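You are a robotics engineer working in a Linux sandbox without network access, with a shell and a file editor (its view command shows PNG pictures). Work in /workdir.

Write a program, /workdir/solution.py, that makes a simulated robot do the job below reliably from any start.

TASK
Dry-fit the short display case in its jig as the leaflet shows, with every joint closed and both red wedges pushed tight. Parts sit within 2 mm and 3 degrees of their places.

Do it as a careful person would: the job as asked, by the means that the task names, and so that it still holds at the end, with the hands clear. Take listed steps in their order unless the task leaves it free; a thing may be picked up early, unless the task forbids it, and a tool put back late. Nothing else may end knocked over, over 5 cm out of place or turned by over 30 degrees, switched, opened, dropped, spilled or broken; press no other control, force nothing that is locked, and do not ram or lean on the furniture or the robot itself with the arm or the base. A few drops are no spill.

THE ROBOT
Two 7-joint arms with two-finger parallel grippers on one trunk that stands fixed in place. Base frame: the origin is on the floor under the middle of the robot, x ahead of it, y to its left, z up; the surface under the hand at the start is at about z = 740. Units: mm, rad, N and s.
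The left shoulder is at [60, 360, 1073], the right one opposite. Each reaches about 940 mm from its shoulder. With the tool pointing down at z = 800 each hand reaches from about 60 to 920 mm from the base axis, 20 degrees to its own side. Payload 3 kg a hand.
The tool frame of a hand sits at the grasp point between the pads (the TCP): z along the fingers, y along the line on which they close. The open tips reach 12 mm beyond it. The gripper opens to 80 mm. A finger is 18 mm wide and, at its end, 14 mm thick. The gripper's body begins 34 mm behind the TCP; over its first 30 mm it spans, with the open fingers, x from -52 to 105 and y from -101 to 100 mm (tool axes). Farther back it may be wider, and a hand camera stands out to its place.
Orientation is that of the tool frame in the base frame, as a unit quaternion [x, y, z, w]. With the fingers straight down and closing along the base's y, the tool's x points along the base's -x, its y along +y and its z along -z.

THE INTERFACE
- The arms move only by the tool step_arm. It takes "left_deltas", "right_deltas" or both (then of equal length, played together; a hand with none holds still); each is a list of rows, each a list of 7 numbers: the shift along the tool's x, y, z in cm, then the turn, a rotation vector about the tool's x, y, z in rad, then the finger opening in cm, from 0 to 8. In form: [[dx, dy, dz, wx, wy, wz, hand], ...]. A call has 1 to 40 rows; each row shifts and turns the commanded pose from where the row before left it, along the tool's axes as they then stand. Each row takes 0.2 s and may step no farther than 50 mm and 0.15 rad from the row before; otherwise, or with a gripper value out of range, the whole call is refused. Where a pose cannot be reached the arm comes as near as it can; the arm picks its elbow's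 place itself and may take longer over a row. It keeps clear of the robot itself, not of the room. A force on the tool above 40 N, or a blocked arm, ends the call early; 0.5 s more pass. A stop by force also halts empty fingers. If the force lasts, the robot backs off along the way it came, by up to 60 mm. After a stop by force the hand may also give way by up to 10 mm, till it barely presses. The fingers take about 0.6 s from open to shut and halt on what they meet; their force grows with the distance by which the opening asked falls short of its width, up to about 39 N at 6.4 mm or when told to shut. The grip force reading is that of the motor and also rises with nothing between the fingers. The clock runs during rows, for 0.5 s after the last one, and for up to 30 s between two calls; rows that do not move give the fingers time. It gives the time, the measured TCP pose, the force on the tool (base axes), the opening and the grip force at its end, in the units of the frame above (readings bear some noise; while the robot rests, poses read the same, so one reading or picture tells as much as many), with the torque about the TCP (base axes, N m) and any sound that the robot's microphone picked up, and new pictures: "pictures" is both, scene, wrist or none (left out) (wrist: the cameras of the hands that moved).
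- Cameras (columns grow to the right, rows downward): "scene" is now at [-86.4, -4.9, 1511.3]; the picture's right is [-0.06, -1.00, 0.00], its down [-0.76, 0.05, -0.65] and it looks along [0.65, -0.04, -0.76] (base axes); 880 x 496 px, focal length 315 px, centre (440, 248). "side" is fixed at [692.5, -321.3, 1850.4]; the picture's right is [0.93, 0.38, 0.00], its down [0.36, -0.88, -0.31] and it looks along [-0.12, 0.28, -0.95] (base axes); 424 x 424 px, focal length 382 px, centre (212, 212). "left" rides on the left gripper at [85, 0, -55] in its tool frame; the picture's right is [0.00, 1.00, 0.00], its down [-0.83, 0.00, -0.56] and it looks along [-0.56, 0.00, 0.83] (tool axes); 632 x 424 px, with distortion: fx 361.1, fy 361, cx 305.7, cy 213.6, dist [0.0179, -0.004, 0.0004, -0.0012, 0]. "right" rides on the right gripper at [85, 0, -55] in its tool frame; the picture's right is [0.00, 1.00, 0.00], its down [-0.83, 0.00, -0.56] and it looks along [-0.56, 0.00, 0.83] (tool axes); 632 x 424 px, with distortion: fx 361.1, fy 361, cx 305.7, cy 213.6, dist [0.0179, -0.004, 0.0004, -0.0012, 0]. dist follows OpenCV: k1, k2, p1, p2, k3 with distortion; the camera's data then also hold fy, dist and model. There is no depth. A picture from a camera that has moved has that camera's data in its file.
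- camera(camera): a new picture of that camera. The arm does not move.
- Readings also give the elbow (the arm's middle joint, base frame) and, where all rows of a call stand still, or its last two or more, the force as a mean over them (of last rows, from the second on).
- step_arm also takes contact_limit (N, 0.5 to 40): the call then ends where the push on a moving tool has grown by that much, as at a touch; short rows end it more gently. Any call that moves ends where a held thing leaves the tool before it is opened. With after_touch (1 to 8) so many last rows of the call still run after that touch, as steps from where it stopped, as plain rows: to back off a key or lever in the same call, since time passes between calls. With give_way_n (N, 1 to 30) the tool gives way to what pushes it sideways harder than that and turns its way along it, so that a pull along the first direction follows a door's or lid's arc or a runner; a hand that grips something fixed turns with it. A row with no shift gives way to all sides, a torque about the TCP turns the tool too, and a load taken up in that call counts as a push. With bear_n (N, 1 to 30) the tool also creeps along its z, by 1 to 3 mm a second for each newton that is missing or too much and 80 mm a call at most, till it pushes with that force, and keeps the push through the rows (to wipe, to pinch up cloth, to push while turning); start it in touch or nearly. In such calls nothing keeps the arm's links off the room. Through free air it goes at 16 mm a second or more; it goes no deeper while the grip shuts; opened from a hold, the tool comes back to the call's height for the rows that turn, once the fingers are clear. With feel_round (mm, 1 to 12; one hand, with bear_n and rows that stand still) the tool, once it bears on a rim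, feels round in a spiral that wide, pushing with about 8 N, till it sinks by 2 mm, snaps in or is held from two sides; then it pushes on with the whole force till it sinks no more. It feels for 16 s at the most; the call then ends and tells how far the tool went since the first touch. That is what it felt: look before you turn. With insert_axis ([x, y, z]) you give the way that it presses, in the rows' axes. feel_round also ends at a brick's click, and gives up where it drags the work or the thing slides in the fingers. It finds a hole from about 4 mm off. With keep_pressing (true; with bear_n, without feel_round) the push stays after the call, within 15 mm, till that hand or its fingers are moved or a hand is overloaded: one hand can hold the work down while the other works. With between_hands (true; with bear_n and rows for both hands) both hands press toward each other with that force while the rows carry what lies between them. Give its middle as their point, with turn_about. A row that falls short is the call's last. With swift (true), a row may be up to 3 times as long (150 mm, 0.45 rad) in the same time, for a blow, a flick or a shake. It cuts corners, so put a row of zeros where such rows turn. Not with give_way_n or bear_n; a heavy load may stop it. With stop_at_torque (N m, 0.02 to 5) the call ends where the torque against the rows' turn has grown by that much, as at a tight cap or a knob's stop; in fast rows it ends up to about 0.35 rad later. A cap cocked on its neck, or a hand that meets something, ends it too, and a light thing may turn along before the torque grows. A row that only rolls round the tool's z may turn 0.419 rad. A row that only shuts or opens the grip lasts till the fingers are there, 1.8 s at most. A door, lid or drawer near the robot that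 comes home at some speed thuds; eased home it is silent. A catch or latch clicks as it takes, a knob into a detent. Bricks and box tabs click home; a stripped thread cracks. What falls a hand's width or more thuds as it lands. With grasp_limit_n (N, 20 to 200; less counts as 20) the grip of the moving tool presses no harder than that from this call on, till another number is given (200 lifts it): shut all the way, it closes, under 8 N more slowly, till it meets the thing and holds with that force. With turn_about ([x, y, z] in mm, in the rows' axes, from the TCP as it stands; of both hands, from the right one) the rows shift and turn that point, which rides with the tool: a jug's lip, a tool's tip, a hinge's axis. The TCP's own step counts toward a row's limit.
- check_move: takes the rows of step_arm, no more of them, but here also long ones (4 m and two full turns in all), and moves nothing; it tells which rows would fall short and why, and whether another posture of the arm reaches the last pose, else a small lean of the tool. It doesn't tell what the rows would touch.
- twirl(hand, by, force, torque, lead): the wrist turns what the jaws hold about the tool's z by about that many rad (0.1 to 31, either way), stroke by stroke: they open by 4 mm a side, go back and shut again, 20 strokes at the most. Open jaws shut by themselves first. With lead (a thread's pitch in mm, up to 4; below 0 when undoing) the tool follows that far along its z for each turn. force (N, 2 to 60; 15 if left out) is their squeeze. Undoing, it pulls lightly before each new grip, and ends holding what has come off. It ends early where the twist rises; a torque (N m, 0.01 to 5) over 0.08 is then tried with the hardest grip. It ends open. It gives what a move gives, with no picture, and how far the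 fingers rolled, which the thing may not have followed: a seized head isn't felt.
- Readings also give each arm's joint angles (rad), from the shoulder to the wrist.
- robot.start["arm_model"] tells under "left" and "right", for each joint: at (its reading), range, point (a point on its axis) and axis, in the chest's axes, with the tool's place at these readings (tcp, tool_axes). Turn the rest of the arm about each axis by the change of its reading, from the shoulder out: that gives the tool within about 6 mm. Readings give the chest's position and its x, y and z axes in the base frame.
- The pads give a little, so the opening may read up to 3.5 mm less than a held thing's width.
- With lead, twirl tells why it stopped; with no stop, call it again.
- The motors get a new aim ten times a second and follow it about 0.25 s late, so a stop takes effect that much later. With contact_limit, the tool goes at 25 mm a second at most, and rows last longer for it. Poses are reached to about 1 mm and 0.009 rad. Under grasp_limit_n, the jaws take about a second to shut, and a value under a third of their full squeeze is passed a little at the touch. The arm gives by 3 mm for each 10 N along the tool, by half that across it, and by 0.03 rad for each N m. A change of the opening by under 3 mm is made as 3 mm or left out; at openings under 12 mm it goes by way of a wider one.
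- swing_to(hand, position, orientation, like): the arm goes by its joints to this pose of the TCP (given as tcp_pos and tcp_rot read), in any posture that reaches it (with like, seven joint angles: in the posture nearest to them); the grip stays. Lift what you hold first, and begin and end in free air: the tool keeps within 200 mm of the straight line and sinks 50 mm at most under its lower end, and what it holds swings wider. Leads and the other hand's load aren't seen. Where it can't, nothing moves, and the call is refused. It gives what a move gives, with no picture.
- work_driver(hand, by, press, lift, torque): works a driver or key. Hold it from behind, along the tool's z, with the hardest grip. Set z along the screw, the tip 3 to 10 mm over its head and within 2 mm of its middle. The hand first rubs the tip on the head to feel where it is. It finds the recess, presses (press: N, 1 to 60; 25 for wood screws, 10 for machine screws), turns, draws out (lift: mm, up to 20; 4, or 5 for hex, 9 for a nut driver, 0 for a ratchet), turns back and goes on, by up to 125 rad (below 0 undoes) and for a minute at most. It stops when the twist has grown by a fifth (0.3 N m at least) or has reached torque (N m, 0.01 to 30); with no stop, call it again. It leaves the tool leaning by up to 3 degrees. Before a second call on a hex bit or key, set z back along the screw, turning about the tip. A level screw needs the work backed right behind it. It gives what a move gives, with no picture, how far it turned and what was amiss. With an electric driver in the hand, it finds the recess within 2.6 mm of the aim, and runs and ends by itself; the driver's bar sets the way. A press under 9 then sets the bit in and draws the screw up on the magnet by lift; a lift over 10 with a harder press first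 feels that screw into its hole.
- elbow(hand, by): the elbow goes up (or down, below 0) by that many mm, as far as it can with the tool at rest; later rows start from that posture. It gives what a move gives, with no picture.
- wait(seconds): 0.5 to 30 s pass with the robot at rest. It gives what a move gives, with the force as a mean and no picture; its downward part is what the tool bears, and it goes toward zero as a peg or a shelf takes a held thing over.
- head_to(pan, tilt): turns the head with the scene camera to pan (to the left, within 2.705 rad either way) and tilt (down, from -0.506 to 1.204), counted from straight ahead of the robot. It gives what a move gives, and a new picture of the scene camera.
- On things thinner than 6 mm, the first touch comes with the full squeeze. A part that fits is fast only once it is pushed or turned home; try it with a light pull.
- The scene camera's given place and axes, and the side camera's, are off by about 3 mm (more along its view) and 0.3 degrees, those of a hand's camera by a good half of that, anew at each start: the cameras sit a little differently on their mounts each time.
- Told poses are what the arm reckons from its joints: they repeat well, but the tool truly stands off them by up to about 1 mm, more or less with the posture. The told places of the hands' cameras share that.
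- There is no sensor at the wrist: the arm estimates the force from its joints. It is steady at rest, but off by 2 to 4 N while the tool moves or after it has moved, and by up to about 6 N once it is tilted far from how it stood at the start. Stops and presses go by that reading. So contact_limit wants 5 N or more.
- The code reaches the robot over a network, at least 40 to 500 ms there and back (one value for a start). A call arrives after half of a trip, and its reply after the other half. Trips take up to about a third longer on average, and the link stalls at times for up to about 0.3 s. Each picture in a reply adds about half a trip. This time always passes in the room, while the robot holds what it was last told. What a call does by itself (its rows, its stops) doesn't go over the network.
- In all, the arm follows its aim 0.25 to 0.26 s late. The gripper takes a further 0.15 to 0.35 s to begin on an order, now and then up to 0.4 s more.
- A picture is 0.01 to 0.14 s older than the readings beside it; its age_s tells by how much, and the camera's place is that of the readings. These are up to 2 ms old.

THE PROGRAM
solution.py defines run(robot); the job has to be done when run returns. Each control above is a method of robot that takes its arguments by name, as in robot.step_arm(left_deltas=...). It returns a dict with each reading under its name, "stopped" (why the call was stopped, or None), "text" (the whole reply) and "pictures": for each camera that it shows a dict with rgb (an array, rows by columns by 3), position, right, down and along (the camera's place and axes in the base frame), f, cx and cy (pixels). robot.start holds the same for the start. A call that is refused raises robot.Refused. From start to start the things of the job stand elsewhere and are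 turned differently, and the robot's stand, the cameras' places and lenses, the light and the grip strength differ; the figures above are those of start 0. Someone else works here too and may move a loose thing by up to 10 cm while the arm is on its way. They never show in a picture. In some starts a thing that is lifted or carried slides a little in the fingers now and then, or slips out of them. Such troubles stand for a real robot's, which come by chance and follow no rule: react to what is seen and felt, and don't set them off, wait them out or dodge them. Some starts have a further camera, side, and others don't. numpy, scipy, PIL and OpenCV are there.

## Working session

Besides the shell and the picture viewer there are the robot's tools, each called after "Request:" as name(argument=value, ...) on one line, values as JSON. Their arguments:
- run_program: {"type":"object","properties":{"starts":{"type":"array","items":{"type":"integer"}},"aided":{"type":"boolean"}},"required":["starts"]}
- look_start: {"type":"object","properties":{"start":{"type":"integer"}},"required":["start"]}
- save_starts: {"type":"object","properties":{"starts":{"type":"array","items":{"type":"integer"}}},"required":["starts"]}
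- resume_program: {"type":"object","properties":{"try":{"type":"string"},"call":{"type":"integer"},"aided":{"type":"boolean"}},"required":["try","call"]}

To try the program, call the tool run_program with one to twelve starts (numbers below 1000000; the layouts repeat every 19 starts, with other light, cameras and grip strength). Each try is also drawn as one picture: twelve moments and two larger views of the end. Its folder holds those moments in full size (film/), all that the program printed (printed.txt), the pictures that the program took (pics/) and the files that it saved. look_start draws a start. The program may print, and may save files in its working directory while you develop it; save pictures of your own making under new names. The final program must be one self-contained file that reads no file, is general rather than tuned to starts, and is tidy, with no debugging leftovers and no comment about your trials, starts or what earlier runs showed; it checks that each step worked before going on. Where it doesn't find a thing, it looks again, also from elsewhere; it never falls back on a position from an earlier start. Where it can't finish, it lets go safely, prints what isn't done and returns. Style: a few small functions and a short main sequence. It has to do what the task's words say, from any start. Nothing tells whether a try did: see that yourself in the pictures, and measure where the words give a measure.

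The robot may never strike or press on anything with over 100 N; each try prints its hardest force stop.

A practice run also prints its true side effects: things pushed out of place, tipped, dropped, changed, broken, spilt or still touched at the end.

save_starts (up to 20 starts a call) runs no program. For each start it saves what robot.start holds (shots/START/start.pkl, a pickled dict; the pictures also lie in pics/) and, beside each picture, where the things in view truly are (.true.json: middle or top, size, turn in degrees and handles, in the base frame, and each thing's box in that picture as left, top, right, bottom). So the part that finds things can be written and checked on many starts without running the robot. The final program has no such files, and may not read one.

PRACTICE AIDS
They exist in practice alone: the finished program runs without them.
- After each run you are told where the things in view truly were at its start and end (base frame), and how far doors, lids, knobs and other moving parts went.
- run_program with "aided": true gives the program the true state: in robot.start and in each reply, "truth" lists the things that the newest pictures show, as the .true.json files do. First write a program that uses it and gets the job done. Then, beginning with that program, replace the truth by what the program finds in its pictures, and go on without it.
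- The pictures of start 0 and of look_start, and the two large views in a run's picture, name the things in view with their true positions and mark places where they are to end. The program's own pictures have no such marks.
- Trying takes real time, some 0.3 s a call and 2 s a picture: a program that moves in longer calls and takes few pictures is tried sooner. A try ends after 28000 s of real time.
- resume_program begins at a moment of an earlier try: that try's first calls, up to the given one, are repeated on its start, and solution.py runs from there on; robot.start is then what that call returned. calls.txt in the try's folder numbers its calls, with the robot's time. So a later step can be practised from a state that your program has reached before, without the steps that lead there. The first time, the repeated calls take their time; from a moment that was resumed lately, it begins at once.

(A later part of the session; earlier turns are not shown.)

```bash
cd /workdir; cat src/f_bench.py
```

```text
# ---------------------------------------------------------------- the bench

CLEAR = TABLE + 76
CRUISE = 865.0
HELD, SLID = (0.6, 1, 0.5, 0.005, 0.003, 0.006), (4, 1, 4, 0.005, 0.06, 0.006)


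class Bench:
    """The two hands and all that is known of the things on the table."""

    def __init__(self, robot):
        self.hands = [Hand(robot, "left"), Hand(robot, "right")]
        self.busy = list(self.hands)
        self.jig = self.leaflet = self.palette = self.handled = None
        self.parts, self.racks, self.lost, self.done = [], [], {}, 0
        self.outlooks = cycle([(0, 0, 0), (30, -50, -40), (-30, 40, -40)])

    def bodies(self):
        return [self.jig, self.leaflet] + self.parts

    def obstacles(self):
        return self.bodies() + self.racks

    def loose(self, *kinds):
        return [part for part in self.parts if not part.fitted and part.kind in (kinds or GRIPS)]

    def fitted(self, *kinds):
        """The parts that are in the jig, in the order in which they came."""
        return [part for part in self.parts if part.fitted and part.kind in (kinds or GRIPS)]

    def at(self, *place, **turn):
        """A pose given in the jig's frame."""
        return self.jig.pose @ pose(*place, **turn)

    def in_jig(self, part):
        return inv(self.jig.pose) @ part.pose

    def place(self, part):
        return self.in_jig(part)[:2, 3]

    def frame_to_come(self):
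        return [Body("side", self.at(72, 0, 0, -QUARTER), True), Body("end", self.at(0, 152), True),
                Body("end", self.at(0, -152), True)]

    def area(self):
        """The outline of the bench top round the jig."""
        return apply(self.jig.pose, BENCH)

    def park(self, hand):
        """Bring a hand to its own side, and its arm into a plain posture."""
        home = tool_pose(380, hand.side * 520, 1080)
        with suppress(Stuck):
            hand.go(*self.way(hand, home), step=48)
            if not hand.wound():
                return
        hand.swing(home)

    def travel(self, hand, goal):
        """Bring the tool to a pose over the tops of the things, with the other hand out of the way."""
        for other in self.busy:
            if other is not hand:
                self.park(other)
        self.busy = [hand]
        if hand.load or not hand.wound():
            with suppress(Stuck):
                return hand.go(*self.way(hand, goal))
        self.park(hand)
        hand.go(*self.way(hand, goal))

    def way(self, hand, goal):
        """Poses that lead up, back from the leaflet, across and down again."""
        start, level, swing = inv(hand.drift) @ hand.aim, CRUISE, 150
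        for part in self.parts:
            if part.hand is hand:
                corners = apply(part.pose, part.shape.solids)
                level = CLEAR + max(TIP, *[-(corners @ at[2, :3]).min() for at in (start, goal)])
                swing = max(swing, norm(corners, axis=-1).max() + 10)
        high = [hand.eased(raised(at, max(level - at[2, 3], 0))) for at in (start, goal)]
        if self.leaflet is None or norm(to_twist(inv(start) @ goal) * [1, 1, 0, 300, 300, 300]) < 60:
            return [*high, goal]
        limit = self.leaflet.pose[0, 3] - swing
        back = [pose(min(limit + max(at[2, 3] - CRUISE, 0) / 2 - at[0, 3], 0)) @ at for at in high]
        return [high[0], *back, high[1], goal]

    def photograph(self, hand, poses):
        views = []
        hand.drift, hand.opening = np.eye(4), 80.0
        for at in poses:
            self.travel(hand, hand.eased(at))
            views.append(hand.look())
        return views

    def scan(self):
        """Pictures of the whole table, each time from other places."""
        views, shift = [], pose(*next(self.outlooks))
        for hand, lanes in zip(self.hands, ((100, 350, 600), (20, -190, -420))):
            taken = self.photograph(hand, [shift @ tool_pose(480, y, 1060, 0, 0.35) for y in lanes[::-1]]
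                                    + [shift @ tool_pose(680, y, 1060, 0, 0.1) for y in lanes])
            hand.mount.grey = np.median(np.concatenate([view.image[view.free][::7] for view in taken]), 0)
            views += taken
        return views

    def circle(self, place):
        """Pictures of a place from all round."""
        centre = pose(*place, TABLE + 180)
        hand = min(self.hands, key=lambda hand: norm(hand.shoulder[:2] - place))
        ahead = hand.bearing(centre) - hand.side * np.pi / 4
        poses = [hand.eased(centre @ pose(yaw=ahead + turn) @ tool_pose(back, 0, 0, 0, pitch)) for turn, back, pitch in
                 ((-2.4, -45, 0), (-1.2, -45, 0), (0, -45, 0), (0, 45, 0.5), (1.2, -45, 0), (2.4, -45, 0))]
        return self.photograph(hand, [at for at in poses if room(80, at, [self.leaflet]) > 9 and abs(hand.roll(at)) < 2.8])

    def find_jig(self, views):
        """Find the jig and the leaflet, and set the cameras right on the jig; gives the views taken for it."""
        found = find(views, "jig", [], 0.45)
        if not found:
            raise Trouble("the jig was not found")
        self.jig, close = found[0], []
        self.leaflet = find_leaflet(views, self.jig)
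        for hand in self.hands[::-1]:
            close += self.photograph(hand, [self.jig.pose @ tool_pose(*place) for place in (
                (-10, 0, 210, -hand.side * QUARTER, 0.35), (-70, 0, 150, 0, 0), (-10, 0, 210, 0, 0.55))])
        calibrate(views + close, self.jig)
        return close

    def seek(self, views, kind):
        """Search for one more part of a kind, most of all where one was lost, and look at it from all round."""
        areas = [(NEAR_RIGHT, FAR_LEFT)] + ([self.lost[kind] + [[-120], [120]]] if kind in self.lost else [])
        for first in range(len(areas)):
            middle = hunt(views, kind, self.obstacles(), self.palette, areas[first:])[0]
            log("  seek", kind, middle[:2, 3])
            views = views + self.circle(middle[:2, 3])
            part = find_fallen(views, kind, self.obstacles(), self.palette, middle)
            if part:
                settle(part, self.obstacles())
                log("  settled", show(part.pose))
                return self.parts.append(part)
        raise Trouble(f"one {kind} was not found")

    def confirm(self, views, part):
        """Find a part again about where it was, or else count it as lost."""
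        trial, near = Body(part.kind, None), clearest(views, part, 4)
        others = [body for body in self.bodies() if body is not part]
        score = best_fit(near, trial, [part.pose], others)
        if score < 0.8:
            trial.pose = part.pose
            score = track(near, trial, others, LEVEL, (4, 4, 0, 0, 0, 0.05))
        moved = norm(trial.solids() - part.solids(), axis=-1).max()
        if score < 0.75 or moved > 2: log("  still there?", part.kind, part.fitted, show(part.pose), round(score, 2), round(moved, 1))
        trusted = part.fitted or (moved < 3 and part is not self.handled)
        if score < (0.6 if trusted else 0.8) or moved > (25 if part.fitted else 15):
            self.parts.remove(part)
            self.lost[part.kind] = part.pose[:2, 3]
        elif moved > 3 or not trusted:
            part.pose = trial.pose
            if not part.fitted:
                settle(part, others + self.racks)

    def complete(self, views):
        """Search for the parts that are missing."""
        for kind in GRIPS:
            while len(self.loose(kind) + self.fitted(kind)) < LOOKS[kind].count:
                self.seek(views, kind)

    def survey(self):
        """Find all the loose parts, and make sure of the one that was fitted last."""
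        views = self.scan()
        if self.jig is None:
            views += self.find_jig(views)
            for kind in GRIPS:
                self.parts += find(views, kind, self.bodies())
            self.racks = [rack_under(self.loose(kind)) for kind in REVERSIBLE if self.loose(kind)]
            self.palette = palette_of(views, self.obstacles())
        else:
            for part in self.loose():
                self.confirm(views, part)
        self.complete(views)
        for part in self.fitted()[-1:]:
            self.confirm(views + self.overlook(self.busy[0], [part]), part)
            self.complete(views)
        self.handled, self.done = None, min(self.done, max(len(self.fitted()) - 1, 0))

    def anchor(self, hand, parts=()):
        """Look at the jig to take out the arm's drift and to measure these parts in it; gives the view."""
        view = hand.look()
        self.measure([view], parts)
        hand.drift = view.told @ inv(view.pose)
        log("anchor", tw(inv(view.told) @ view.pose))
        return view

    def measure(self, views, parts):
        slack = {**{part: SEATED for part in parts}, **{view: spread(0.5, 0.5, 0.0008, 0.0008) for view in views}}
        fit(views, [self.jig] + self.fitted(), self.bodies(), slack, (7, 5, 4, 3, 2, 2))
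        for part in parts:
            score = track(views, part, self.bodies(), SEATED, (4, 2, 2 * (part.kind == "divider"), 0, 0, 0.04))
            log("  measured", part.kind, show(self.in_jig(part)), round(score, 2))
            if score < 0.45:
                raise Trouble(f"the {part.kind} is not where it was put")

    def overlook(self, hand, parts):
        """Two pictures of these parts in the jig."""
        y = np.mean([self.place(part)[1] for part in parts]).clip(-100, 100)
        return self.photograph(hand, [self.jig.pose @ tool_pose(10, y + shift, 200, 0, 0.45) for shift in (-55, 55)])

    def inspect(self, parts):
        """Measure where these fitted parts are now."""
        self.measure(self.overlook(self.busy[0], parts), parts)


# ---------------------------------------------------------------- handling parts

def upended(slack, way):
    """A spread that is meant for an upright part, for one that is held in this way."""
    return np.array(slack)[[0, 2, 1, 3, 5, 4] if way.face % 2 else slice(None)]


def sight(bench, grasp):
    """Look at a loose part from above its grasp; gives the tool's pose for that grasp."""
    part, was = grasp.part, grasp.part.pose
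    views = bench.photograph(grasp.hand, [raised(was @ grasp.way.pick @ pose(20), 105)])
    score = track(views, part, bench.bodies(), upended(LEVEL, grasp.way), (4, 0, 0, 0, 0, 0))
    log("sight", describe(grasp), show(part.pose), round(score, 2), "moved", tw(inv(was) @ part.pose))
    if score < 0.6:
        raise Trouble(f"the {part.kind} is no longer where it was")
    return part.pose @ grasp.way.pick


def take(hand, part, way, at, outward):
    """Come to a grasp from 60 mm outward of it and grip; gives the part's pose in the hand."""
    hand.go(pose(*60 * outward) @ at, step=10)
    if not hand.move(at, step=5, rest=1, contact_limit=8):
        raise Trouble(f"the fingers met something on their way to the {part.kind}")
    hand.grip(0)
    log("  gripped", hand.width, hand.force, tw(inv(at) @ hand.told))
    if not hand.holding(way.width):
        hand.grip(way.opening)
        raise Trouble(f"the {part.kind} was not between the fingers")
    hand.load = way.width
    return from_twist(to_twist(inv(hand.told) @ at) * [1, 0, 1, 0, 1, 0]) @ inv(way.hold)


def pick(bench, grasp):
    """Grip a part and lift it."""
    hand, part, way = grasp[:3]
    bench.handled = part
    at, outward = sight(bench, grasp), (part.pose @ sole(part.kind, way.face))[:3, 2]
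    hand.opening = way.opening
    hand.go(hand.eased(pose(*90 * outward) @ at), step=10)
    part.pose, part.hand, part.way = take(hand, part, way, at, outward), hand, way
    hand.go(raised(at, 25), step=8)


def held_at(part):
    return part.hand.where() @ part.pose


def carry(bench, part, goal):
    """Bring a held part over a pose, and measure there how it sits in the hand."""
    lowest = apply(goal, part.shape.solids)[..., 2].min()
    bench.travel(part.hand, raised(goal, CLEAR - lowest) @ inv(part.pose))


def gauge(view, part):
    """Measure how a part sits in the hand; where it is not well found as it was, it may have slid."""
    was = part.pose
    score = best_fit([view], part, [pose(0, y) @ was for y in (0, -1.2, 1.2)], [], upended(HELD, part.way))
    log("  gauge", round(score, 2), tw(part.pose @ inv(was)), show(part.pose))
    if score < 0.88:
        kept = part.pose
        slides = [pose(x, 0, z, pitch=pitch) @ was for x, z, pitch in product((-4, 0, 4), (-4, 0, 4), (-0.1, 0, 0.1))]
        if best_fit([view], part, slides, [], upended(SLID, part.way)) < score + 0.12:
            part.pose = kept
        log("  slid?", round(support(matches([view], part, [part])), 2), tw(part.pose @ inv(was)))


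def lead(part, *goals, **options):
    """Move a held part through these poses; gives how far it ends from the last, in the base's axes."""
    ok = part.hand.move(*[goal @ inv(part.pose) for goal in goals], rest=1, **options)
    log("  lead", ok, (held_at(part) - goals[-1])[:3, 3], tw(inv(goals[-1]) @ held_at(part)).split(" ", 3)[3], part.hand.force)
    return (held_at(part) - goals[-1])[:3, 3]


def steer(part, *goals):
    """Slide a held part through poses, aiming sideways by as much as friction has held it back so far."""
    lag = 0
    for goal in goals:
        error = lead(part, pose(y=lag) @ goal, step=1.5, contact_limit=15)[1] + lag
        lag = np.clip(lag - 0.7 * error, -2, 2)


def lower(part, at):
    """Lower a held part toward this pose till it touches; gives how much too high it then is."""
    lead(part, raised(at, 4), step=5, contact_limit=8)
    for depth in (2.5, 5, 7.5):
        held_back = lead(part, raised(at, -depth), step=1.5, contact_limit=12)[2]
        if held_back > 1.2:
            break
    return held_back - depth


def set_down(part, at):
    """Stand a held part at this pose, and correct its height in the hand by that touch."""
    for _ in range(3):
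        high = lower(part, at)
        part.pose = inv(part.hand.where()) @ raised(held_at(part), -np.clip(high, -3.5, 3.5))
        if abs(high) < 1.5:
            return
        log("  set down high", round(high, 2))
        lead(part, raised(at, 12), step=5)
        gauge(part.hand.look(), part)
    raise Trouble(f"the {part.kind} did not come down where it should")


def let_go(bench, part, fitted=True):
    hand = part.hand
    part.pose, part.hand, part.fitted = held_at(part), None, fitted
    bench.parts.append(bench.parts.pop(bench.parts.index(part)))
    hand.grip(round(part.way.width + 8))
    hand.go(raised(hand.where(), 35), step=10)


def put_aside(bench, part, at):
    log('put aside', part.kind, show(at))
    carry(bench, part, at)
    gauge(part.hand.look(), part)
    lower(part, at)
    let_go(bench, part, False)
    part.pose = at


def stow(bench, part):
    """Stand a held part on the nearest free place of the table from which it is easily had again."""
    hand, way = part.hand, part.way
    others = [body for body in bench.obstacles() if body is not part]
    ways = [way for way in rescue_holds(part.kind, way.face) if half_taken(part.kind, way)] if way.face else holds(part.kind)
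    clear = (at for at in spots(Body(part.kind, held_at(part)), way.face, others, bench.area())
             if strain(hand, at @ way.hold, 20) < 30 and gap(gripper(round(way.width + 8)), at @ way.hold, others) > 3)
    places = list(islice(clear, 150))
    if not places:
        raise Trouble(f"there is no room for the {part.kind}")
    easy = min(map(price, ways)) + 25
    put_aside(bench, part, next((at for at in places if plan(bench.hands, [Body(part.kind, at)], ways, None, others, easy)),
                                places[0]))


def hand_over(bench, part):
    """Pass a part to the other hand, which takes it a quarter turn nearer to upright; the hands meet in a V."""
    giver, way = part.hand, taking_way(part.kind, part.way)
    taker = next(hand for hand in bench.hands if hand is not giver)
    given, taken = part.way.hold[:3, 2], way.hold[:3, 2]
    up, left = (vector / norm(vector) for vector in (-given - taken, giver.side * (taken - given)))
    at = pose(min(600, bench.leaflet.pose[0, 3] - 170), 0, 890)
    at[:3, :3] = np.cross(left, up), left, up
    bench.travel(giver, at @ pose(*-part.shape.middle) @ inv(part.pose))
    taker.drift, taker.opening, grasp = np.eye(4), 80.0, held_at(part) @ way.hold
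    bench.busy = [giver, taker]
    taker.go(grasp @ pose(z=-170), grasp @ pose(15, z=-100))
    seen = Body(part.kind, None)
    sags = [giver.where() @ pose(pitch=pitch) @ part.pose for pitch in (0, -0.05, 0.05, -0.1, 0.1, -0.17, 0.17, -0.25, 0.25)]
    score = best_fit([taker.look()], seen, sags, [], spread(2, 2, 0.03, 0.03))
    log("  offered", round(score, 2), tw(inv(giver.where()) @ seen.pose @ inv(part.pose)))
    grasp, taker.opening = seen.pose @ way.hold if score > 0.5 else grasp, round(way.width + 22)
    taker.go(grasp @ pose(z=-90), step=10)
    held = take(taker, part, way, grasp, -grasp[:3, 2])
    giver.grip(round(part.way.width + 18))
    part.pose, part.hand, part.way = held, taker, way
    giver.go(giver.where() @ pose(z=-60), giver.where() @ pose(z=-150), step=15)


def drag(bench, part):
    """Push or draw a part that cannot be gripped to where it can, and see where it has got to."""
    bench.handled = part
    (hand, at, ahead, cost), shift = dragging(bench.hands, part, bench.obstacles(), bench.area())
    log("drag", part.kind, hand.name, ahead is None, round(cost), show(part.pose), shift, show(at @ DOWN))
    hand.drift, hand.opening = np.eye(4), 0.0
    bench.travel(hand, hand.eased(raised(at, 70)))
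    hand.go(raised(at, 20), step=10)
    low = raised(at, -4 * (ahead is None))
    hand.move(low, pose(*shift) @ low, step=3, contact_limit=22)
    log("  dragged", (hand.where() - at)[:3, 3], hand.force)
    part.pose = pose(*(hand.where() - at)[:2, 3] * (1 - 6 / norm(shift))) @ part.pose
    with suppress(Stuck):
        hand.go(hand.eased(raised(hand.where(), 60)), step=10)
    views = bench.circle(apply(part.pose, part.shape.middle)[:2])
    bench.confirm(views, part)
    bench.complete(views)


def relocate(bench, grasp):
    log("relocate", describe(grasp), "to", show(grasp.goal))
    pick(bench, grasp)
    put_aside(bench, grasp.part, grasp.goal)


def make_room(bench, part):
    """Move what stands near a part that cannot be gripped, or else that part itself."""
    move = clearing(bench.hands, neighbours([part], bench.parts, 45), [part],
                    bench.obstacles() + bench.frame_to_come(), bench.area())
    if move:
        relocate(bench, move)
    else:
        drag(bench, part)


def rescue(bench, parts):
    """Take a stray part and stand it upright on the table; if need be, only lay it where there is more room."""
    for part in parts:
        ways = ways_as_it_lies(part)
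        righting = [way for way in ways if way.face == 0 or half_taken(part.kind, way)]
        grasp = (plan(bench.hands, [part], righting, None, bench.obstacles(), 100)
                 or plan(bench.hands, [part], ways, None, bench.obstacles()))
        if grasp:
            log("rescue", part.kind, "face", grasp.way.face, half_taken(part.kind, grasp.way))
            pick(bench, grasp)
            while part.way.face and half_taken(part.kind, part.way):
                hand_over(bench, part)
            return stow(bench, part)
    make_room(bench, parts[np.random.randint(len(parts))])


def first_side(bench, goal):
    """Of the two sides, the one to take first so that the other can still be had later."""
    def dearness(order):
        first, second = order
        later = [body for body in bench.obstacles() if body is not first and body.kind != "end"] + bench.frame_to_come()
        return (price(plan(bench.hands, [first], holds("side"), goal, bench.obstacles()))
                + 1.5 * price(plan(bench.hands, [second], holds("side"), bench.at(-97, 0, 0, QUARTER), later)))

    return min(permutations(bench.loose("side")), key=dearness)[0]


def strays(bench):
    """The loose parts that have fallen over or lie on the jig or on other parts, the highest first."""
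    def astray(part):
        others = [body for body in bench.bodies() if body is not part and body is not bench.leaflet]
        return uprightness(part) < 0.997 or (part.pose[2, 3] > TABLE + 3 and gap(part.shape, part.pose, others) < 2)

    return sorted(filter(astray, bench.loose()), key=lambda part: -apply(part.pose, part.shape.middle)[2])


def choose(bench, kind, goal):
    """A grasp that brings a loose part to this pose; None if something had to be moved first."""
    astray = strays(bench)
    parts = astray[:1] or bench.loose(kind)
    if kind == "side" and len(parts) == 2:
        parts = [first_side(bench, goal)]
    usable = len(astray) < 2 and parts[0].kind == kind and uprightness(parts[0]) > 0.9
    grasp = plan(bench.hands, parts, holds(kind), goal, bench.obstacles()) if usable else None
    if price(grasp) < DEAR:
        return grasp
    move = None if astray else rearrangement(bench.hands, parts, goal, bench.obstacles() + bench.frame_to_come(), bench.area())
    if price(move) < price(grasp):
        relocate(bench, move)
    elif astray or grasp is None:
        rescue(bench, astray or parts)
    else:
        return grasp


def fetch(bench, kind, goal):
    """Pick up a loose part that can be brought to this pose, and hold it over that."""
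    for _ in range(8):
        grasp = choose(bench, kind, goal)
        if grasp:
            pick(bench, grasp)
            carry(bench, grasp.part, goal)
            gauge(bench.anchor(grasp.hand), grasp.part)
            return grasp.part
    raise Trouble(f"no {kind} can be brought to its place")


def free_hands(bench):
    """Lift the hands, and stand what one of them still holds on the table."""
    for part in [part for part in bench.parts if part.hand and not part.hand.load]:
        part.pose, part.hand = held_at(part), None
    for hand in sorted(bench.busy, key=lambda hand: bool(hand.load)):
        if not hand.load:
            with suppress(Stuck):
                hand.go(hand.eased(raised(hand.where() @ pose(z=-30), max(CRUISE - hand.where()[2, 3], 0))), step=15)
    for part in [part for part in bench.parts if part.hand]:
        stow(bench, part)
```

```bash
cd /workdir; cat src/g_steps.py src/x_dev.py
```

```text
# ---------------------------------------------------------------- the leaflet's steps

FORWARD, LEFTWARD = 0, 1
WEDGE_BLOCKS = 110, -90
PRESSED = -1.2
TRIES = 8

# For each kind and axis: the tool's pose as it meets the part, from the part's place, and the fingers' opening.
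TOUCHES = {
    ("side", FORWARD): (tool_pose(-17.5, 0, 40), 0), ("side", LEFTWARD): (tool_pose(-4.6, -181.2, 28), 0),
    ("end", FORWARD): (tool_pose(-89.5, 0, 40), 0), ("end", LEFTWARD): (tool_pose(0, 32, 29), 80),
    ("board", FORWARD): (tool_pose(-78.6, -6, 20.6), 0), ("board", LEFTWARD): (tool_pose(0, -38, 20.6), 0),
    ("wedge", FORWARD): (tool_pose(-24.6, 0, 24, -0.137), 0), ("wedge", LEFTWARD): (tool_pose(2.5, -54, 22), 0),
}


def push(bench, part, axis, target, force):
    """Push a part in the jig along an axis, till it is at the target or resists with this force; tells which."""
    def tool(along):
        return bench.at(*np.where(np.arange(2) == axis, along, place)) @ touch

    touch, opening = TOUCHES[part.kind, axis]
    place, flat = bench.place(part), [part] * (part.kind in ("board", "wedge"))
    hand = min(bench.hands, key=lambda hand: strain(hand, tool(target), 10) + 30 * (hand not in bench.busy))
    hand.opening = float(opening)
    bench.travel(hand, raised(tool(place[axis] - 3.5), 75))
    bench.anchor(hand, flat)
    place = bench.place(part)
    start = tool(place[axis] - 3.5)
    hand.go(raised(start, 55 - touch[2, 3] / 2))
    if not hand.move(start, step=5, rest=1, contact_limit=8):
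        raise Trouble(f"the fingers met something beside the {part.kind}")
    slowly = target - 4 - force / 1.2
    free = slowly < place[axis] or hand.move(tool(slowly), step=3.5, contact_limit=8)
    free = hand.move(tool(target), step=1, rest=1, contact_limit=force) and free
    reached = (inv(bench.jig.pose) @ hand.where() @ inv(touch))[axis, 3]
    log("  push", part.kind, axis, free, round(place[axis], 2), "->", round(reached, 2), "of", round(target, 2), hand.force, hand.name)
    hand.go(tool(reached - 4), raised(tool(reached - 4), 75), step=12)
    if flat:
        part.pose = tool(max(reached, place[axis])) @ inv(tool(place[axis])) @ part.pose
        bench.anchor(hand, flat)
    return not free or target - reached > force / 8


def close(bench, part, x, y):
    """Push a part of the frame on till it is no longer short of this place."""
    for _ in range(4):
        short = (x, y) - bench.place(part)
        if short.max() < 1.2:
            return
        push(bench, part, short.argmax(), (x, y)[short.argmax()] + 5, 18)
        bench.inspect(bench.fitted("side", "end"))
    raise Trouble(f"a joint of the {part.kind} does not close")


def lay_far_side(bench):
    """It is laid a little to the right, which leaves the left end some play at the fence."""
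    start = bench.at(69.5, -3, 0, -QUARTER)
    part = fetch(bench, "side", start)
    set_down(part, start)
    steer(part, *[bench.at(x, -2.2, -0.3, -QUARTER) for x in (71, 74)])
    let_go(bench, part)


def seat_far_side(bench, side):
    bench.inspect([side])
    close(bench, side, 72.3, -8)


def behind(part, at):
    """How far each tip of a held part is short of where it would be at this pose."""
    tips = np.outer([1, -1], part.shape.high * [1, 0, 0])
    return (apply(at, tips) - apply(held_at(part), tips))[:, 0]


def slide_in(part, place):
    """Slide a held part into a joint: past the edge of the shoulder with some play, and then along the shoulder.

    place gives the part's pose from how far it is short of home and from its play at the shoulder.
    """
    for play, snug in ((1.5, -0.5), (2.2, 0.2), (1.5, -1.2), (0.8, 0.8)):
        steer(part, *[place(short, play) for short in (21, 19.5, 18, 13.5)])
        lead(part, place(13.5, snug), place(-2.5, snug), step=1.2, contact_limit=24)
        log("  slide_in", play, snug, behind(part, place(0, 0)))
        if behind(part, place(0, 0)).max() < 2.2:
            return
    lead(part, place(22, 0.8), step=2, contact_limit=20)
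    raise Trouble(f"the {part.kind} does not go into its joint")


def lay_left_end(bench):
    line = bench.place(bench.fitted("side")[0])[1] + 152
    start = bench.at(-27, 150.5, 0)
    part = fetch(bench, "end", start)
    set_down(part, start)
    slide_in(part, lambda short, play: bench.at(0.5 - short, min(line + play, 152.8), PRESSED))
    let_go(bench, part)


def seat_left_end(bench, end):
    side = bench.fitted("side")[0]
    push(bench, side, LEFTWARD, 4, 12)
    bench.inspect([side, end])
    close(bench, end, 0.3, 152.3)
    close(bench, side, 72, 0.4)


def board_line(bench, number):
    return bench.place(bench.fitted("side")[0])[1] + 119.1 - 47.75 * number


def lay_board(bench):
    """The first board is laid a finger's room from the end, the others beside the one before."""
    number = len(bench.fitted("board"))
    y = board_line(bench, number)
    start = bench.at(-18, y - 1.5, 6) if number else bench.at(-13, y - 33, 6)
    part = fetch(bench, "board", start)
    start = start @ pose(-64 - inv(part.pose)[0, 3])
    set_down(part, start)
    if number:
        steer(part, *[start @ pose(x, 1.5, -0.3) for x in (0.5, 1)])
    let_go(bench, part)


def seat_board(bench, board):
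    line = board_line(bench, len(bench.fitted("board")) - 1)
    for _ in range(5):
        x, y = bench.place(board)
        if y < line - 1:
            push(bench, board, LEFTWARD, line + 0.8, 6)
        elif x < -0.3:
            push(bench, board, FORWARD, 3.5, 8)
        else:
            return
    raise Trouble("a board does not go into the groove")


def lay_right_end(bench):
    line = bench.place(bench.fitted("side")[0])[1] - 152
    start = bench.at(-27, line - 2.5, 0, np.pi)
    part = fetch(bench, "end", start)
    set_down(part, start)
    slide_in(part, lambda short, play: bench.at(0.5 - short, line - play, PRESSED, np.pi))
    let_go(bench, part)


def seat_right_end(bench, end):
    bench.inspect(bench.fitted("end", "side"))
    close(bench, bench.fitted("end")[0], 0.3, 151)
    close(bench, end, 0.3, -153.5)


def lay_near_side(bench):
    """It goes askew onto the right end first, whose tip then follows it, and after that onto the left end."""
    def place(left_short, right_short, y):
        return bench.at(-71.5 - (left_short + right_short) / 2, y, PRESSED, QUARTER + (left_short - right_short) / 304)

    tips = [apply(bench.in_jig(end), np.array([[-76, 0, 0], [76, 0, 0]])) for end in bench.fitted("end")]
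    left, right = [tip[tip[:, 0].argmin(), 1] for tip in tips]
    start = raised(place(30, 23, right + 152.5), -PRESSED)
    part = fetch(bench, "side", start)
    set_down(part, start)
    for y in right + 152 + np.array([0.5, 1.1, -0.1, 0.8, 0.2, -0.7, 1.7]):
        steer(part, place(28, 21, y), place(26.5, 19.5, y), place(25, 18, y), place(19, 8, y))
        log("  peck", round(left, 2), round(right, 2), round(y, 2), behind(part, place(0, 0, y)))
        if behind(part, place(0, 0, y))[1] < 11:
            slide_in(part, lambda short, play: place(short, min(short, 8), left - 152 - play))
            return let_go(bench, part)
        lead(part, place(28, 21, y), step=2, contact_limit=20)
    raise Trouble("the near side does not go onto the right end")


def seat_near_side(bench, side):
    end = bench.fitted("end")[1]
    push(bench, end, LEFTWARD, -143, 20)
    bench.inspect(bench.fitted("end", "side"))
    close(bench, side, -72, 0)
    close(bench, end, -0.3, -151.3)


def wedge_line(bench):
    return bench.place(bench.fitted("side")[1])[0] - 28.9


def lay_wedge(bench):
    """The first wedge is laid between the blocks, a finger's room from the case; the second beyond the case's end."""
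    start = bench.at(*((wedge_line(bench) - 1.5, -176) if bench.fitted("wedge") else (-136, 20)), 0, -QUARTER)
    part = fetch(bench, "wedge", start)
    set_down(part, start)
    let_go(bench, part)


def seat_wedge(bench, wedge, force=20):
    block = WEDGE_BLOCKS[bench.fitted("wedge").index(wedge)]
    if bench.place(wedge)[0] < wedge_line(bench) - 5:
        push(bench, wedge, FORWARD, wedge_line(bench) + 1, 6)
    if not push(bench, wedge, LEFTWARD, block + 16, force) or bench.place(wedge)[1] < block + 3:
        raise Trouble("a wedge is not tight")
    wedge.tight = bench.place(wedge)[1]


def lay_divider(bench):
    """A divider is tilted so that one lower edge finds the housings, and is righted against their wall."""
    def tilted(angle, x, y, z):
        return rim @ pose(x, y, z, roll=-angle) @ pose(0, -2.87)

    slot = HOUSINGS[len(bench.fitted("divider"))]
    far, near = [apply(side.pose, np.array([side.pose[1, 0] * -slot, -4.8, 52])) for side in bench.fitted("side")]
    rim = pose(*(far + near)[:2] / 2, bench.jig.pose[2, 3] + 52, np.arctan2(*(far - near)[1::-1]))
    part = fetch(bench, "divider", raised(rim, -40))
    for x in (0, 0.7, -0.7):
        part.hand.go(raised(tilted(0.2, x, 0, 0), 10) @ inv(part.pose), step=10)
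        set_down(part, tilted(0.2, x, 0, -0.6))
        lead(part, tilted(0.2, x, 3.6, -4), step=1.5, contact_limit=20)
        if lead(part, tilted(0.1, x, 3.4, -6), tilted(0, x, 3, -8), step=1.5, contact_limit=20)[2] < 3:
            if lead(part, raised(rim, -36), step=4, contact_limit=15)[2] < 4:
                lead(part, raised(rim, -43), step=1.5, contact_limit=15)
                return let_go(bench, part)
        log("  divider retry")
        lead(part, raised(held_at(part), 10 + (rim - held_at(part))[2, 3]), step=4)
        gauge(part.hand.look(), part)
    raise Trouble("a divider does not go into its housings")


def seat_divider(bench, divider):
    """Where a divider looks high, the fingers feel for its top; a wedge that has worked loose is pushed again."""
    bench.inspect(bench.fitted("side", "wedge") + [divider])
    if bench.in_jig(divider)[2, 3] > 13.4:
        hand, top = bench.busy[0], bench.at(0, bench.place(divider)[1], 52 + TIP) @ DOWN
        hand.opening = 0.0
        bench.travel(hand, raised(top, 30))
        hand.move(raised(top, -3), step=1.5, rest=1, contact_limit=15)
        log("  felt", round((hand.where() - top)[2, 3], 2))
        if (hand.where() - top)[2, 3] > 1.4:
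            raise Trouble("a divider is not down in its housings")
    for wedge in bench.fitted("wedge"):
        if bench.place(wedge)[1] < wedge.tight - 2.5:
            seat_wedge(bench, wedge)


def verify(bench):
    """Try the wedges once more, and measure the finished case."""
    for wedge in bench.fitted("wedge"):
        seat_wedge(bench, wedge, 11)
    bench.inspect(bench.fitted("side", "end", "wedge", "divider"))
    for part, place in zip(bench.fitted("side") + bench.fitted("end"), ((72.5, 0.6), (-71.5, 0.6), (0.6, 152.5), (0.6, -151.4))):
        close(bench, part, *place)


Step = namedtuple("Step", "name lay seat")
STEPS = ([Step("the far side", lay_far_side, seat_far_side), Step("the left end", lay_left_end, seat_left_end)]
         + [Step("the boards", lay_board, seat_board)] * 6
         + [Step("the right end", lay_right_end, seat_right_end), Step("the near side", lay_near_side, seat_near_side)]
         + [Step("the wedges", lay_wedge, seat_wedge)] * 2 + [Step("the dividers", lay_divider, seat_divider)] * 7)


def assemble(bench):
    """Look at the table, and go on with the leaflet from where the work stands."""
    bench.survey()
    for step in STEPS[bench.done:]:
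        log("==", bench.done, step.name, "t =", max(hand.reply["t"] for hand in bench.hands))
        if len(bench.fitted()) == bench.done:
            step.lay(bench)
        step.seat(bench, bench.fitted()[-1])
        bench.done += 1
    verify(bench)


def withdraw(bench):
    """End with the hands empty and clear of the work."""
    with suppress(Trouble):
        free_hands(bench)
        for hand in bench.busy:
            bench.park(hand)


def run(robot):
    bench, troubles, finished = Bench(robot), Counter(), False
    while not finished and max(troubles.values(), default=0) < TRIES:
        try:
            if troubles:
                free_hands(bench)
            assemble(bench)
            finished = True
        except Trouble as trouble:
            log("TROUBLE", trouble, [(p.kind, show(held_at(p)), p.hand.width) for p in bench.parts if p.hand])
            print(f"Trouble: {trouble}.")
            troubles[len(bench.fitted())] += 1
    withdraw(bench)
    if not finished:
        log("GAVE UP")
        print("Not done:", ", ".join(dict.fromkeys(step.name for step in STEPS[bench.done:])) or "closing the joints")
    else: log("ALL DONE")

import os, pickle, time
np.set_printoptions(precision=2, suppress=True, linewidth=170)
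def show(p): return f'({p[0,3]:.2f},{p[1,3]:.2f},{p[2,3]:.2f} yaw {np.degrees(yaw_of(p)):.2f} tilt {np.degrees(p[2,0]):.2f},{np.degrees(p[2,1]):.2f})'
def tw(m): return '[' + ' '.join(f'{v:.2f}' for v in to_twist(m) * [1, 1, 1, 57.3, 57.3, 57.3]) + ']'
CALLS = [0]
def log(*a):
    with open('log.txt', 'a') as f: print(f'c{CALLS[0]}', *a, file=f)

def describe(g):
    h = inv(sole(g.part.kind, g.way.face)) @ g.way.hold; r = to_twist(g.way.pick @ inv(g.way.hold))[3:] * 57.3 * (g.part.kind not in REVERSIBLE)
    return f'{g.part.kind} {g.hand.name} {g.cost:.0f} (f{g.way.face} x{h[0,3]:.0f} z{h[2,3]:.0f} p{np.degrees(np.arcsin(min(1, np.hypot(h[0,2], h[1,2])))):.0f} t{r[0]:.0f} o{g.way.opening} yaw {np.degrees(yaw_of(g.part.pose @ g.way.pick)):.0f})'

class Counting:
    def __init__(self, robot): self._r = robot; self.start = robot.start; self.Refused = robot.Refused
    def __getattr__(self, name):
        def call(**k):
            CALLS[0] += 1
            return getattr(self._r, name)(**k)
        return call

LOOKS_TAKEN = []
_look = Hand.look
def look(self):
    view = _look(self)
    LOOKS_TAKEN.append(dict(call=CALLS[0], hand=self.name, place=self.told[:3, 3].copy(), opening=self.width, pose=view.pose.copy(),
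                            bodies=[(b.kind, b.pose, b.fitted, b.hand and b.hand.name) for b in THE[0].bodies() if b], mount=(self.mount.told, self.mount.pose, self.mount.grey)))
    pickle.dump(LOOKS_TAKEN, open('looks.pkl', 'wb'))
    return view
Hand.look = look
THE = [None]

DROPS = {}
RANDOM = np.random.default_rng()
_carry = carry
def carry(bench, part, goal):
    if DROPS.get(part.kind, 0) >= RANDOM.uniform() and goal[2, 3] > TABLE + 10 and abs((inv(bench.jig.pose) @ goal)[0, 3]) < 140:
        DROPS[part.kind] *= DECAY
        hand, lowest = part.hand, apply(goal, part.shape.solids)[..., 2].min()
        legs = [hand.aim] + bench.way(hand, raised(goal, CLEAR - lowest) @ inv(part.pose))
        poses = [at for a, b in zip(legs, legs[1:]) for at in hand.path(a, b, 35)]
        poses += poses[-1:] * 4
        n = RANDOM.integers(len(poses))
        rows = [hand.row(at) for at in poses[:n + 4]]
        for row in rows[n:]: row[6] = min(8, part.way.width / 10 + 0.5)
        rows += [[0] * 6 + [rows[-1][6]]] * 3
        for first in range(0, len(rows), 40):
            hand.read(hand.robot.step_arm(**{hand.name + "_deltas": rows[first:first + 40]}))
        hand.load = None
        raise Trouble('dropped on purpose')
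    _carry(bench, part, goal)

DECAY = 0.0
_run = run
def run(robot):
    _run(Counting(robot))
_init = Bench.__init__
def init(self, robot):
    _init(self, robot); THE[0] = self
Bench.__init__ = init
```

```bash
cd /workdir; cat src/b_vision.py src/c_find.py
```

```text
# ---------------------------------------------------------------- pictures

def camera_pose(picture):
    axes = np.column_stack([picture["right"], picture["down"], picture["along"]])
    return from_twist(np.r_[picture["position"], Rotation.from_matrix(axes).as_rotvec()])


def finger_solids(opening):
    """Both fingers in the tool frame."""
    half = opening / 2
    return np.array([solid * [1, side, 1] for side in (-1, 1) for solid in (
        box(-9.5, 9.5, half, half + 14.5, -8, 12),
        prism([(half + 1, -8), (half + 16, -5), (half + 28, -36), (half + 1, -36)], -11, 11, (2, 0, 1)))])


class Mount:
    """The pose of a hand's camera in the tool frame, as told and as found, and how it renders grey."""

    def __init__(self, told):
        self.told, self.pose = told, told.copy()
        self.grey = None


class View:
    """One picture of a hand's camera, with the pose that the tool had."""

    def __init__(self, picture, mount, opening, place):
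        self.told = camera_pose(picture) @ inv(mount.told)
        self.told[:3, 3] = place
        self.pose = self.told.copy()
        self.mount = mount
        self.lens = np.array([[picture["f"], 0, picture["cx"]], [0, picture.get("fy", picture["f"]), picture["cy"]],
                              [0, 0, 1]])
        rgb = np.asarray(picture["rgb"], np.float32)
        source = cv2.initUndistortRectifyMap(self.lens, np.array(picture.get("dist", [0.0] * 5)), None, self.lens,
                                             rgb.shape[1::-1], cv2.CV_32FC1)
        self.image = cv2.remap(cv2.GaussianBlur(rgb, (0, 0), 0.6), *source, cv2.INTER_CUBIC)
        self.free = (ndimage.binary_erosion(self.image.max(-1) > 0, iterations=5)
                     & ~self.covered(apply(inv(mount.pose), finger_solids(opening)), 4))

    def camera(self):
        return self.pose @ self.mount.pose

    def project(self, points):
        """Pixels of points given in the camera's frame."""
        return points[..., :2] / np.maximum(points[..., 2:], 1) * self.lens.diagonal()[:2] + self.lens[:2, 2]

    def covered(self, solids, rim):
        """The pixels that solids, given in the camera's frame, cover together with a rim."""
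        mask = np.zeros(self.image.shape[:2], np.uint8)
        for solid in solids:
            if solid[:, 2].min() > 20:
                cv2.fillConvexPoly(mask, cv2.convexHull(self.project(solid).round().astype(np.int32)), 1)
        return cv2.dilate(mask, np.ones((2 * rim + 1,) * 2, np.uint8)) > 0

    def shows(self, pixels):
        column, row = np.clip(pixels.round(), 0, np.array(self.free.shape[::-1]) - 1).astype(int).T
        return self.free[row, column]

    @staticmethod
    def sample(pixels, image):
        flat = pixels.reshape(len(pixels), -1, 2).astype(np.float32)
        values = cv2.remap(image, flat, None, cv2.INTER_CUBIC, borderMode=cv2.BORDER_REPLICATE)
        return values.reshape(*pixels.shape[:-1], -1)

    def placed(self, body):
        """The pose of a body in the camera's frame."""
        return inv(self.mount.pose if body.hand else self.camera()) @ body.pose

    def visible(self, body, bodies):
        """The numbers of a body's edge points that the picture shows; fewer of them where it is far."""
        local = apply(self.placed(body), body.shape.points)
        stride = (local[:, 2] / 60).round().clip(1, 4)
        seen = np.flatnonzero((np.arange(len(local)) % stride == 0) & (local[:, 2] > 20)
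                              & self.shows(self.project(local)))
        for other in bodies:
            solids = apply(self.placed(other), other.shape.solids)
            outline, pixels = self.project(solids.reshape(-1, 3)), self.project(local[seen])
            behind = ((pixels > outline.min(0)) & (pixels < outline.max(0))).all(1) | (solids[..., 2].min() < 20)
            if behind.any():
                behind[behind] = hidden(local[seen[behind]], np.zeros(3), solids)
                seen = seen[~behind]
        return seen

    def edges(self, body, seen, reach):
        """For the seen edge points: the way across them, how far off the picture's edge is, and how strong.

        The offset counts in pixels, or in steps of 0.45 mm where the body is so near that these are longer.
        """
        at = self.placed(body)
        points = apply(at, body.shape.points[seen])
        pixels = self.project(points)
        along = self.project(points + body.shape.directions[seen] @ at[:3, :3].T) - pixels
        along /= np.maximum(norm(along, axis=1, keepdims=True), 1e-6)
        across = along[:, ::-1] * [1, -1] * np.maximum(0.45 * self.lens[0, 0] / points[:, 2:], 1)
        steps = np.arange(-reach - 1, reach + 1.01, 0.5)
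        strips = (pixels[:, None, None] + steps[:, None, None] * across[:, None, None]
                  + np.arange(-2, 3)[:, None] * along[:, None, None])
        profile = np.log(self.sample(strips, self.image).mean(2).clip(0) + 25)
        slope = norm(profile[:, 2:] - profile[:, :-2], axis=-1)
        before, here, after = slope[:, :-2], slope[:, 1:-1], slope[:, 2:]
        merit = ((here >= before) & (here >= after)) * np.minimum(here, 0.15)
        best = np.arange(len(points)), (merit * np.exp(-0.5 * (steps[2:-2] / reach) ** 2)).argmax(1)
        bend = np.minimum(before[best] - 2 * here[best] + after[best], -1e-6)
        offset = steps[2:-2][best[1]] + np.clip(0.25 * (before[best] - after[best]) / bend, -0.25, 0.25)
        return across / (across ** 2).sum(1, keepdims=True).clip(1), offset, merit[best] / 0.15


def edge_terms(view, body, seen, reach):
    """Weighted pixel errors of a body's edges, and how they change with each pose they rest on."""
    across, offset, strength = view.edges(body, seen, reach)
    weight = np.sqrt(0.5 * strength * (strength > 0.3) / (1 + (3 * offset / reach) ** 2) ** 2)
    local = apply(view.placed(body), body.shape.points[seen])
    depth = local[:, 2:]
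    pull = np.c_[across, -(across * local[:, :2]).sum(1, keepdims=True) / depth] * view.lens[0, 0] / depth
    chain = {body: (inv(view.placed(body)), 1), view.mount: (np.eye(4), -1)}
    if not body.hand:
        chain[view] = (view.mount.pose, -1)
    slopes = {}
    for owner, (frame, sign) in chain.items():
        force = pull @ frame[:3, :3].T
        slopes[owner] = sign * weight[:, None] * np.c_[force, np.cross(apply(frame, local), force)]
    return weight * offset, slopes


def fit(views, used, bodies, slack, reaches, expected=()):
    """Move the poses named in slack till the used bodies lie on the edges seen.

    Each has its spread round where it is at first, or round the pose that expected gives for it.
    """
    owners = list(slack)
    first = [dict(expected).get(owner, owner.pose) for owner in owners]
    firmness = 1 / np.concatenate([slack[owner] for owner in owners]) ** 2
    for stage, reach in enumerate(reaches):
        if stage % 3 == 0:
            pairs = [(view, body, view.visible(body, bodies)) for view in views for body in used]
        moved = np.concatenate([to_twist(inv(at) @ owner.pose) for at, owner in zip(first, owners)])
        normal, right = np.diag(firmness), -firmness * moved
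        for view, body, seen in pairs:
            if len(seen) > 3:
                errors, slopes = edge_terms(view, body, seen, reach)
                rows = np.hstack([slopes.get(owner, np.zeros((len(errors), 6))) for owner in owners])
                normal, right = normal + rows.T @ rows, right + rows.T @ errors
        for owner, step in zip(owners, np.linalg.solve(normal, right).reshape(-1, 6)):
            owner.pose = owner.pose @ from_twist(step)


def spread(xy, z, tilt, yaw):
    return np.array([xy, xy, z, tilt, tilt, yaw])


def matches(views, body, bodies):
    """For each edge point of a body that a view should show: whether it does."""
    hits = [np.zeros(0, bool)]
    for view in views:
        seen = view.visible(body, bodies)
        if len(seen):
            _, offset, strength = view.edges(body, seen, 2)
            hits.append((abs(offset) < 1) & (strength > 0.3))
    return np.concatenate(hits)


def support(hits):
    return hits.mean() if len(hits) > 15 else 0.0

# ---------------------------------------------------------------- finding things

TABLE = 740.0
NEAR_RIGHT, FAR_LEFT = np.array([280, -650]), np.array([1080, 850])
BENCH = box(-165, 420, -600, 600, -40, -12)
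CELL = 2.0
SEATED, LEVEL, ASKEW = spread(3, 0.5, 0.005, 0.02), spread(6, 0.7, 0.004, 0.1), spread(6, 6, 0.15, 0.1)

# A tint is red over green, green over blue and brightness, against the table's grey, with their leeways.
CHERRY = (0.47, 0.38, 0.13), (0.13, 0.15, 0.45)
WALNUT = (0.30, 0.19, -0.37), (0.13, 0.14, 0.45)
MAPLE = (0.09, 0.17, 0.65), (0.11, 0.11, 0.3)
RED = (0.96, 0.29, -0.26), (0.3, 0.25, 0.6)
GREY = (0.05, 0.10, 0.25), (0.12, 0.14, 0.6)
WHITE = (0.02, 0.03, 0.65), (0.12, 0.14, 0.42)

# The top face looked for: its tint and size, its height over the thing's foot, and that foot's over the table.
Look = namedtuple("Look", "count tint size top foot")
LOOKS = {
    "jig": Look(1, GREY, (116, 282), 6, 12),
    "side": Look(2, CHERRY, (320, 16), 52, 0),
    "end": Look(2, CHERRY, (160, 16), 52, 0),
    "board": Look(6, WALNUT, (139, 47), 5.2, 16),
    "wedge": Look(2, RED, (80, 40), 24, 0),
    "divider": Look(7, MAPLE, (139, 6), 39.8, 9),
}


def tints(view):
    red, green, blue = cv2.split(np.log(view.image.clip(2) / view.mount.grey))
    return cv2.merge([red - green, green - blue, (red + green + blue) / 3])


def tinted(view, tint):
    """For each pixel, from 0 to 1: how well it has this tint."""
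    wanted, leeway = np.float32(tint)
    return 1 / (1 + (((tints(view) - wanted) / leeway) ** 2).sum(-1) ** 2)


def level_map(views, tint, corner):
    """How well a level plane over the table has a tint in the views, with rows along x and columns along y."""
    shape = tuple(int(length / CELL) for length in FAR_LEFT - NEAR_RIGHT)
    total, count = np.zeros((2, *shape), np.float32)
    for view in views:
        warp = view.lens @ (inv(view.camera()) @ pose(*corner))[:3, [1, 0, 3]] * [CELL, CELL, 1]
        like, shown = (cv2.warpPerspective(np.float32(image), warp, shape[::-1], flags=cv2.WARP_INVERSE_MAP | 1)
                       for image in (tinted(view, tint), view.free))
        depth = np.add.outer(warp[2, 1] * np.arange(shape[0]), warp[2, 0] * np.arange(shape[1])) + warp[2, 2]
        weight = shown * (depth > 50) * (300 / depth.clip(50)) ** 3
        total += weight * like
        count += weight
    return total / np.maximum(count, 1e-6)


def template(size, yaw):
    """Weights that sum to one over a turned rectangle and to minus one over a rim round it."""
    half = np.ceil((norm(size) / 2 + 14) / CELL)
    x, y = np.mgrid[-half:half + 1, -half:half + 1] * CELL
    gap = np.maximum(abs(x * np.cos(yaw) + y * np.sin(yaw)) - size[0] / 2,
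                     abs(y * np.cos(yaw) - x * np.sin(yaw)) - size[1] / 2)
    top, rim = gap < 0, (gap > 2) & (gap < 12)
    return np.float32(top / top.sum() - rim / rim.sum())


def candidates(views, look):
    """Poses at which such a thing seems to stand in its usual way, the likeliest first."""
    corner = np.r_[NEAR_RIGHT, TABLE + look.foot + look.top]
    like = level_map(views, look.tint, corner)
    yaws = np.radians(np.arange(-90, 90, 3))
    scores = np.array([cv2.filter2D(like, -1, template(look.size, yaw), borderType=cv2.BORDER_CONSTANT)
                       for yaw in yaws])
    best = scores.max(0)
    peaks = np.argwhere((best >= cv2.dilate(best, np.ones((15, 15)))) & (best > 0.2))
    for row, column in sorted(peaks, key=lambda peak: -best[tuple(peak)])[:look.count + 12]:
        yield pose(*corner + [CELL * row, CELL * column, -look.top], yaws[scores[:, row, column].argmax()])


def clearest(views, body, count):
    """The views that show the most of a body, in the most detail."""
    def worth(view):
        local = apply(view.placed(body), body.shape.points)
        return (view.shows(view.project(local)) / local[:, 2].clip(50) ** 2).sum()

    return sorted(views, key=worth, reverse=True)[:count]


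def best_fit(views, body, poses, others, slack=LEVEL):
    """Fit a body to the views from each of these poses and keep the best, the first if in doubt; gives its support."""
    results, others = [], [other for other in others if other is not body] + [body]
    for body.pose in poses:
        loose = [copy(view) for view in views]
        fit(loose, [body], others, {body: slack, **{view: spread(0.3, 0.3, 0.0005, 0.0005) for view in loose}},
            (7, 5, 4, 3, 2, 2))
        hits = matches(loose, body, others)
        results.append(((support(hits) - 0.3) * len(hits) - 2 * bool(results), support(hits), body.pose))
    _, score, body.pose = max(results, key=lambda result: result[0])
    return score


def nudges(sizes):
    """Small moves of a thing, once and twice these sizes along and about each of its axes."""
    return [np.eye(4)] + [from_twist(step * times) for step in np.diag(sizes) if step.any() for times in (-1, 1, -2, 2)]


def track(views, body, others, slack=LEVEL, sizes=(4, 2, 0, 0, 0, 0.04)):
    """Fit a body to the views from round where it is thought to be; gives its support."""
    for _ in range(2):
        score = best_fit(views, body, [body.pose @ nudge for nudge in nudges(sizes)], others, slack)
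        if score > 0.8:
            break
    return score


def overlap(body, other):
    """Whether a body's middle line runs through another body."""
    core = body.shape.middle + np.outer([-0.3, 0, 0.3], (body.shape.high - body.shape.low) * [1, 0, 0])
    return clearance(apply(body.pose, core), other.solids()).min() < 1


def find(views, kind, known, least=0.72):
    """The things of a kind that stand in their usual way, apart from the known bodies, with this support at least."""
    found, turns = [], (0,) if kind in REVERSIBLE else (0, np.pi)
    for at in candidates(views, LOOKS[kind]):
        body = Body(kind, at)
        near = clearest(views, body, 4)
        for shifts in ([(0, 0)], product((0, -5, 5), repeat=2)):
            if len(found) < LOOKS[kind].count and not any(overlap(Body(kind, at), other) for other in known + found):
                poses = [at @ pose(x, y, 0, turn) for (x, y), turn in product(shifts, turns)]
                score = best_fit(near, body, poses, known + found)
                if score > (0.85 if len(poses) <= 2 else least) and not any(overlap(body, other) for other in found):
                    found.append(body)
                if score < 0.3 or body in found:
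                    break
    return found


def rack_under(parts):
    """The rack in which these parts lie, side by side."""
    yaw = np.median([wrap(2 * yaw_of(part.pose)) / 2 for part in parts])
    return Body(parts[0].kind + " rack", pose(*np.mean([part.pose[:2, 3] for part in parts], 0), TABLE, yaw))


def calibrate(views, jig):
    """Find how the cameras sit on the hands, and the jig's exact place, from many views of the jig."""
    jig.pose = pose(*jig.pose[:2, 3], TABLE + 12, yaw_of(jig.pose))
    locked = []
    for view in views:
        seen = Body("jig", jig.pose)
        if track([view], seen, [], spread(5, 5, 0.005, 0.005), (4, 4, 0, 0, 0, 0)) > 0.5:
            view.pose = jig.pose @ inv(seen.pose) @ view.pose
            locked.append(view)
    slack = {jig: spread(5, 0.3, 0.0005, 0.03), **{view.mount: spread(2, 2, 0.004, 0.004) for view in locked},
             **{view: spread(0.4, 0.4, 0.0007, 0.0007) for view in locked}}
    fit(locked, [jig], [jig], slack, (3, 3, 3, 2, 2, 2), {view: view.told for view in locked})
    log("calibrated", len(locked), show(jig.pose), [round(support(matches([view], jig, [jig])), 2) for view in views[-6:]])


def find_leaflet(views, jig):
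    """The leaflet's pose behind the jig: white inside its foot and flanks, and not white outside."""
    corners = SHAPES["leaflet"].solids[0]
    foot, up = (corners[0] + corners[4]) / 2, corners[3] - corners[0]
    border = ([(0, y, 0.02, 0) for y in np.linspace(-200, 200, 15)]
              + [(rise, 210 * side, 0, -6 * side) for rise in np.linspace(0.05, 0.65, 10) for side in (-1, 1)])
    pairs = np.array([[foot + (rise + sign * rise_in) * up + [0, y + sign * y_in, 0] for sign in (1, -1)]
                      for rise, y, rise_in, y_in in border])
    trials = [jig.pose @ pose(x, y, TABLE - jig.pose[2, 3], yaw) for x in range(110, 400, 6)
              for y in range(-150, 151, 6) for yaw in np.radians(range(-12, 13, 3))]
    points = np.array([apply(trial, pairs) for trial in trials], np.float32)
    score = 0
    for view in views:
        pixels = view.project(apply(np.float32(inv(view.camera())), points))
        white = view.sample(pixels, np.where(view.free, tinted(view, WHITE), np.nan))
        score += np.nansum(white[:, :, 0, 0] - white[:, :, 1, 0], 1)
    return Body("leaflet", trials[np.argmax(score)])
```

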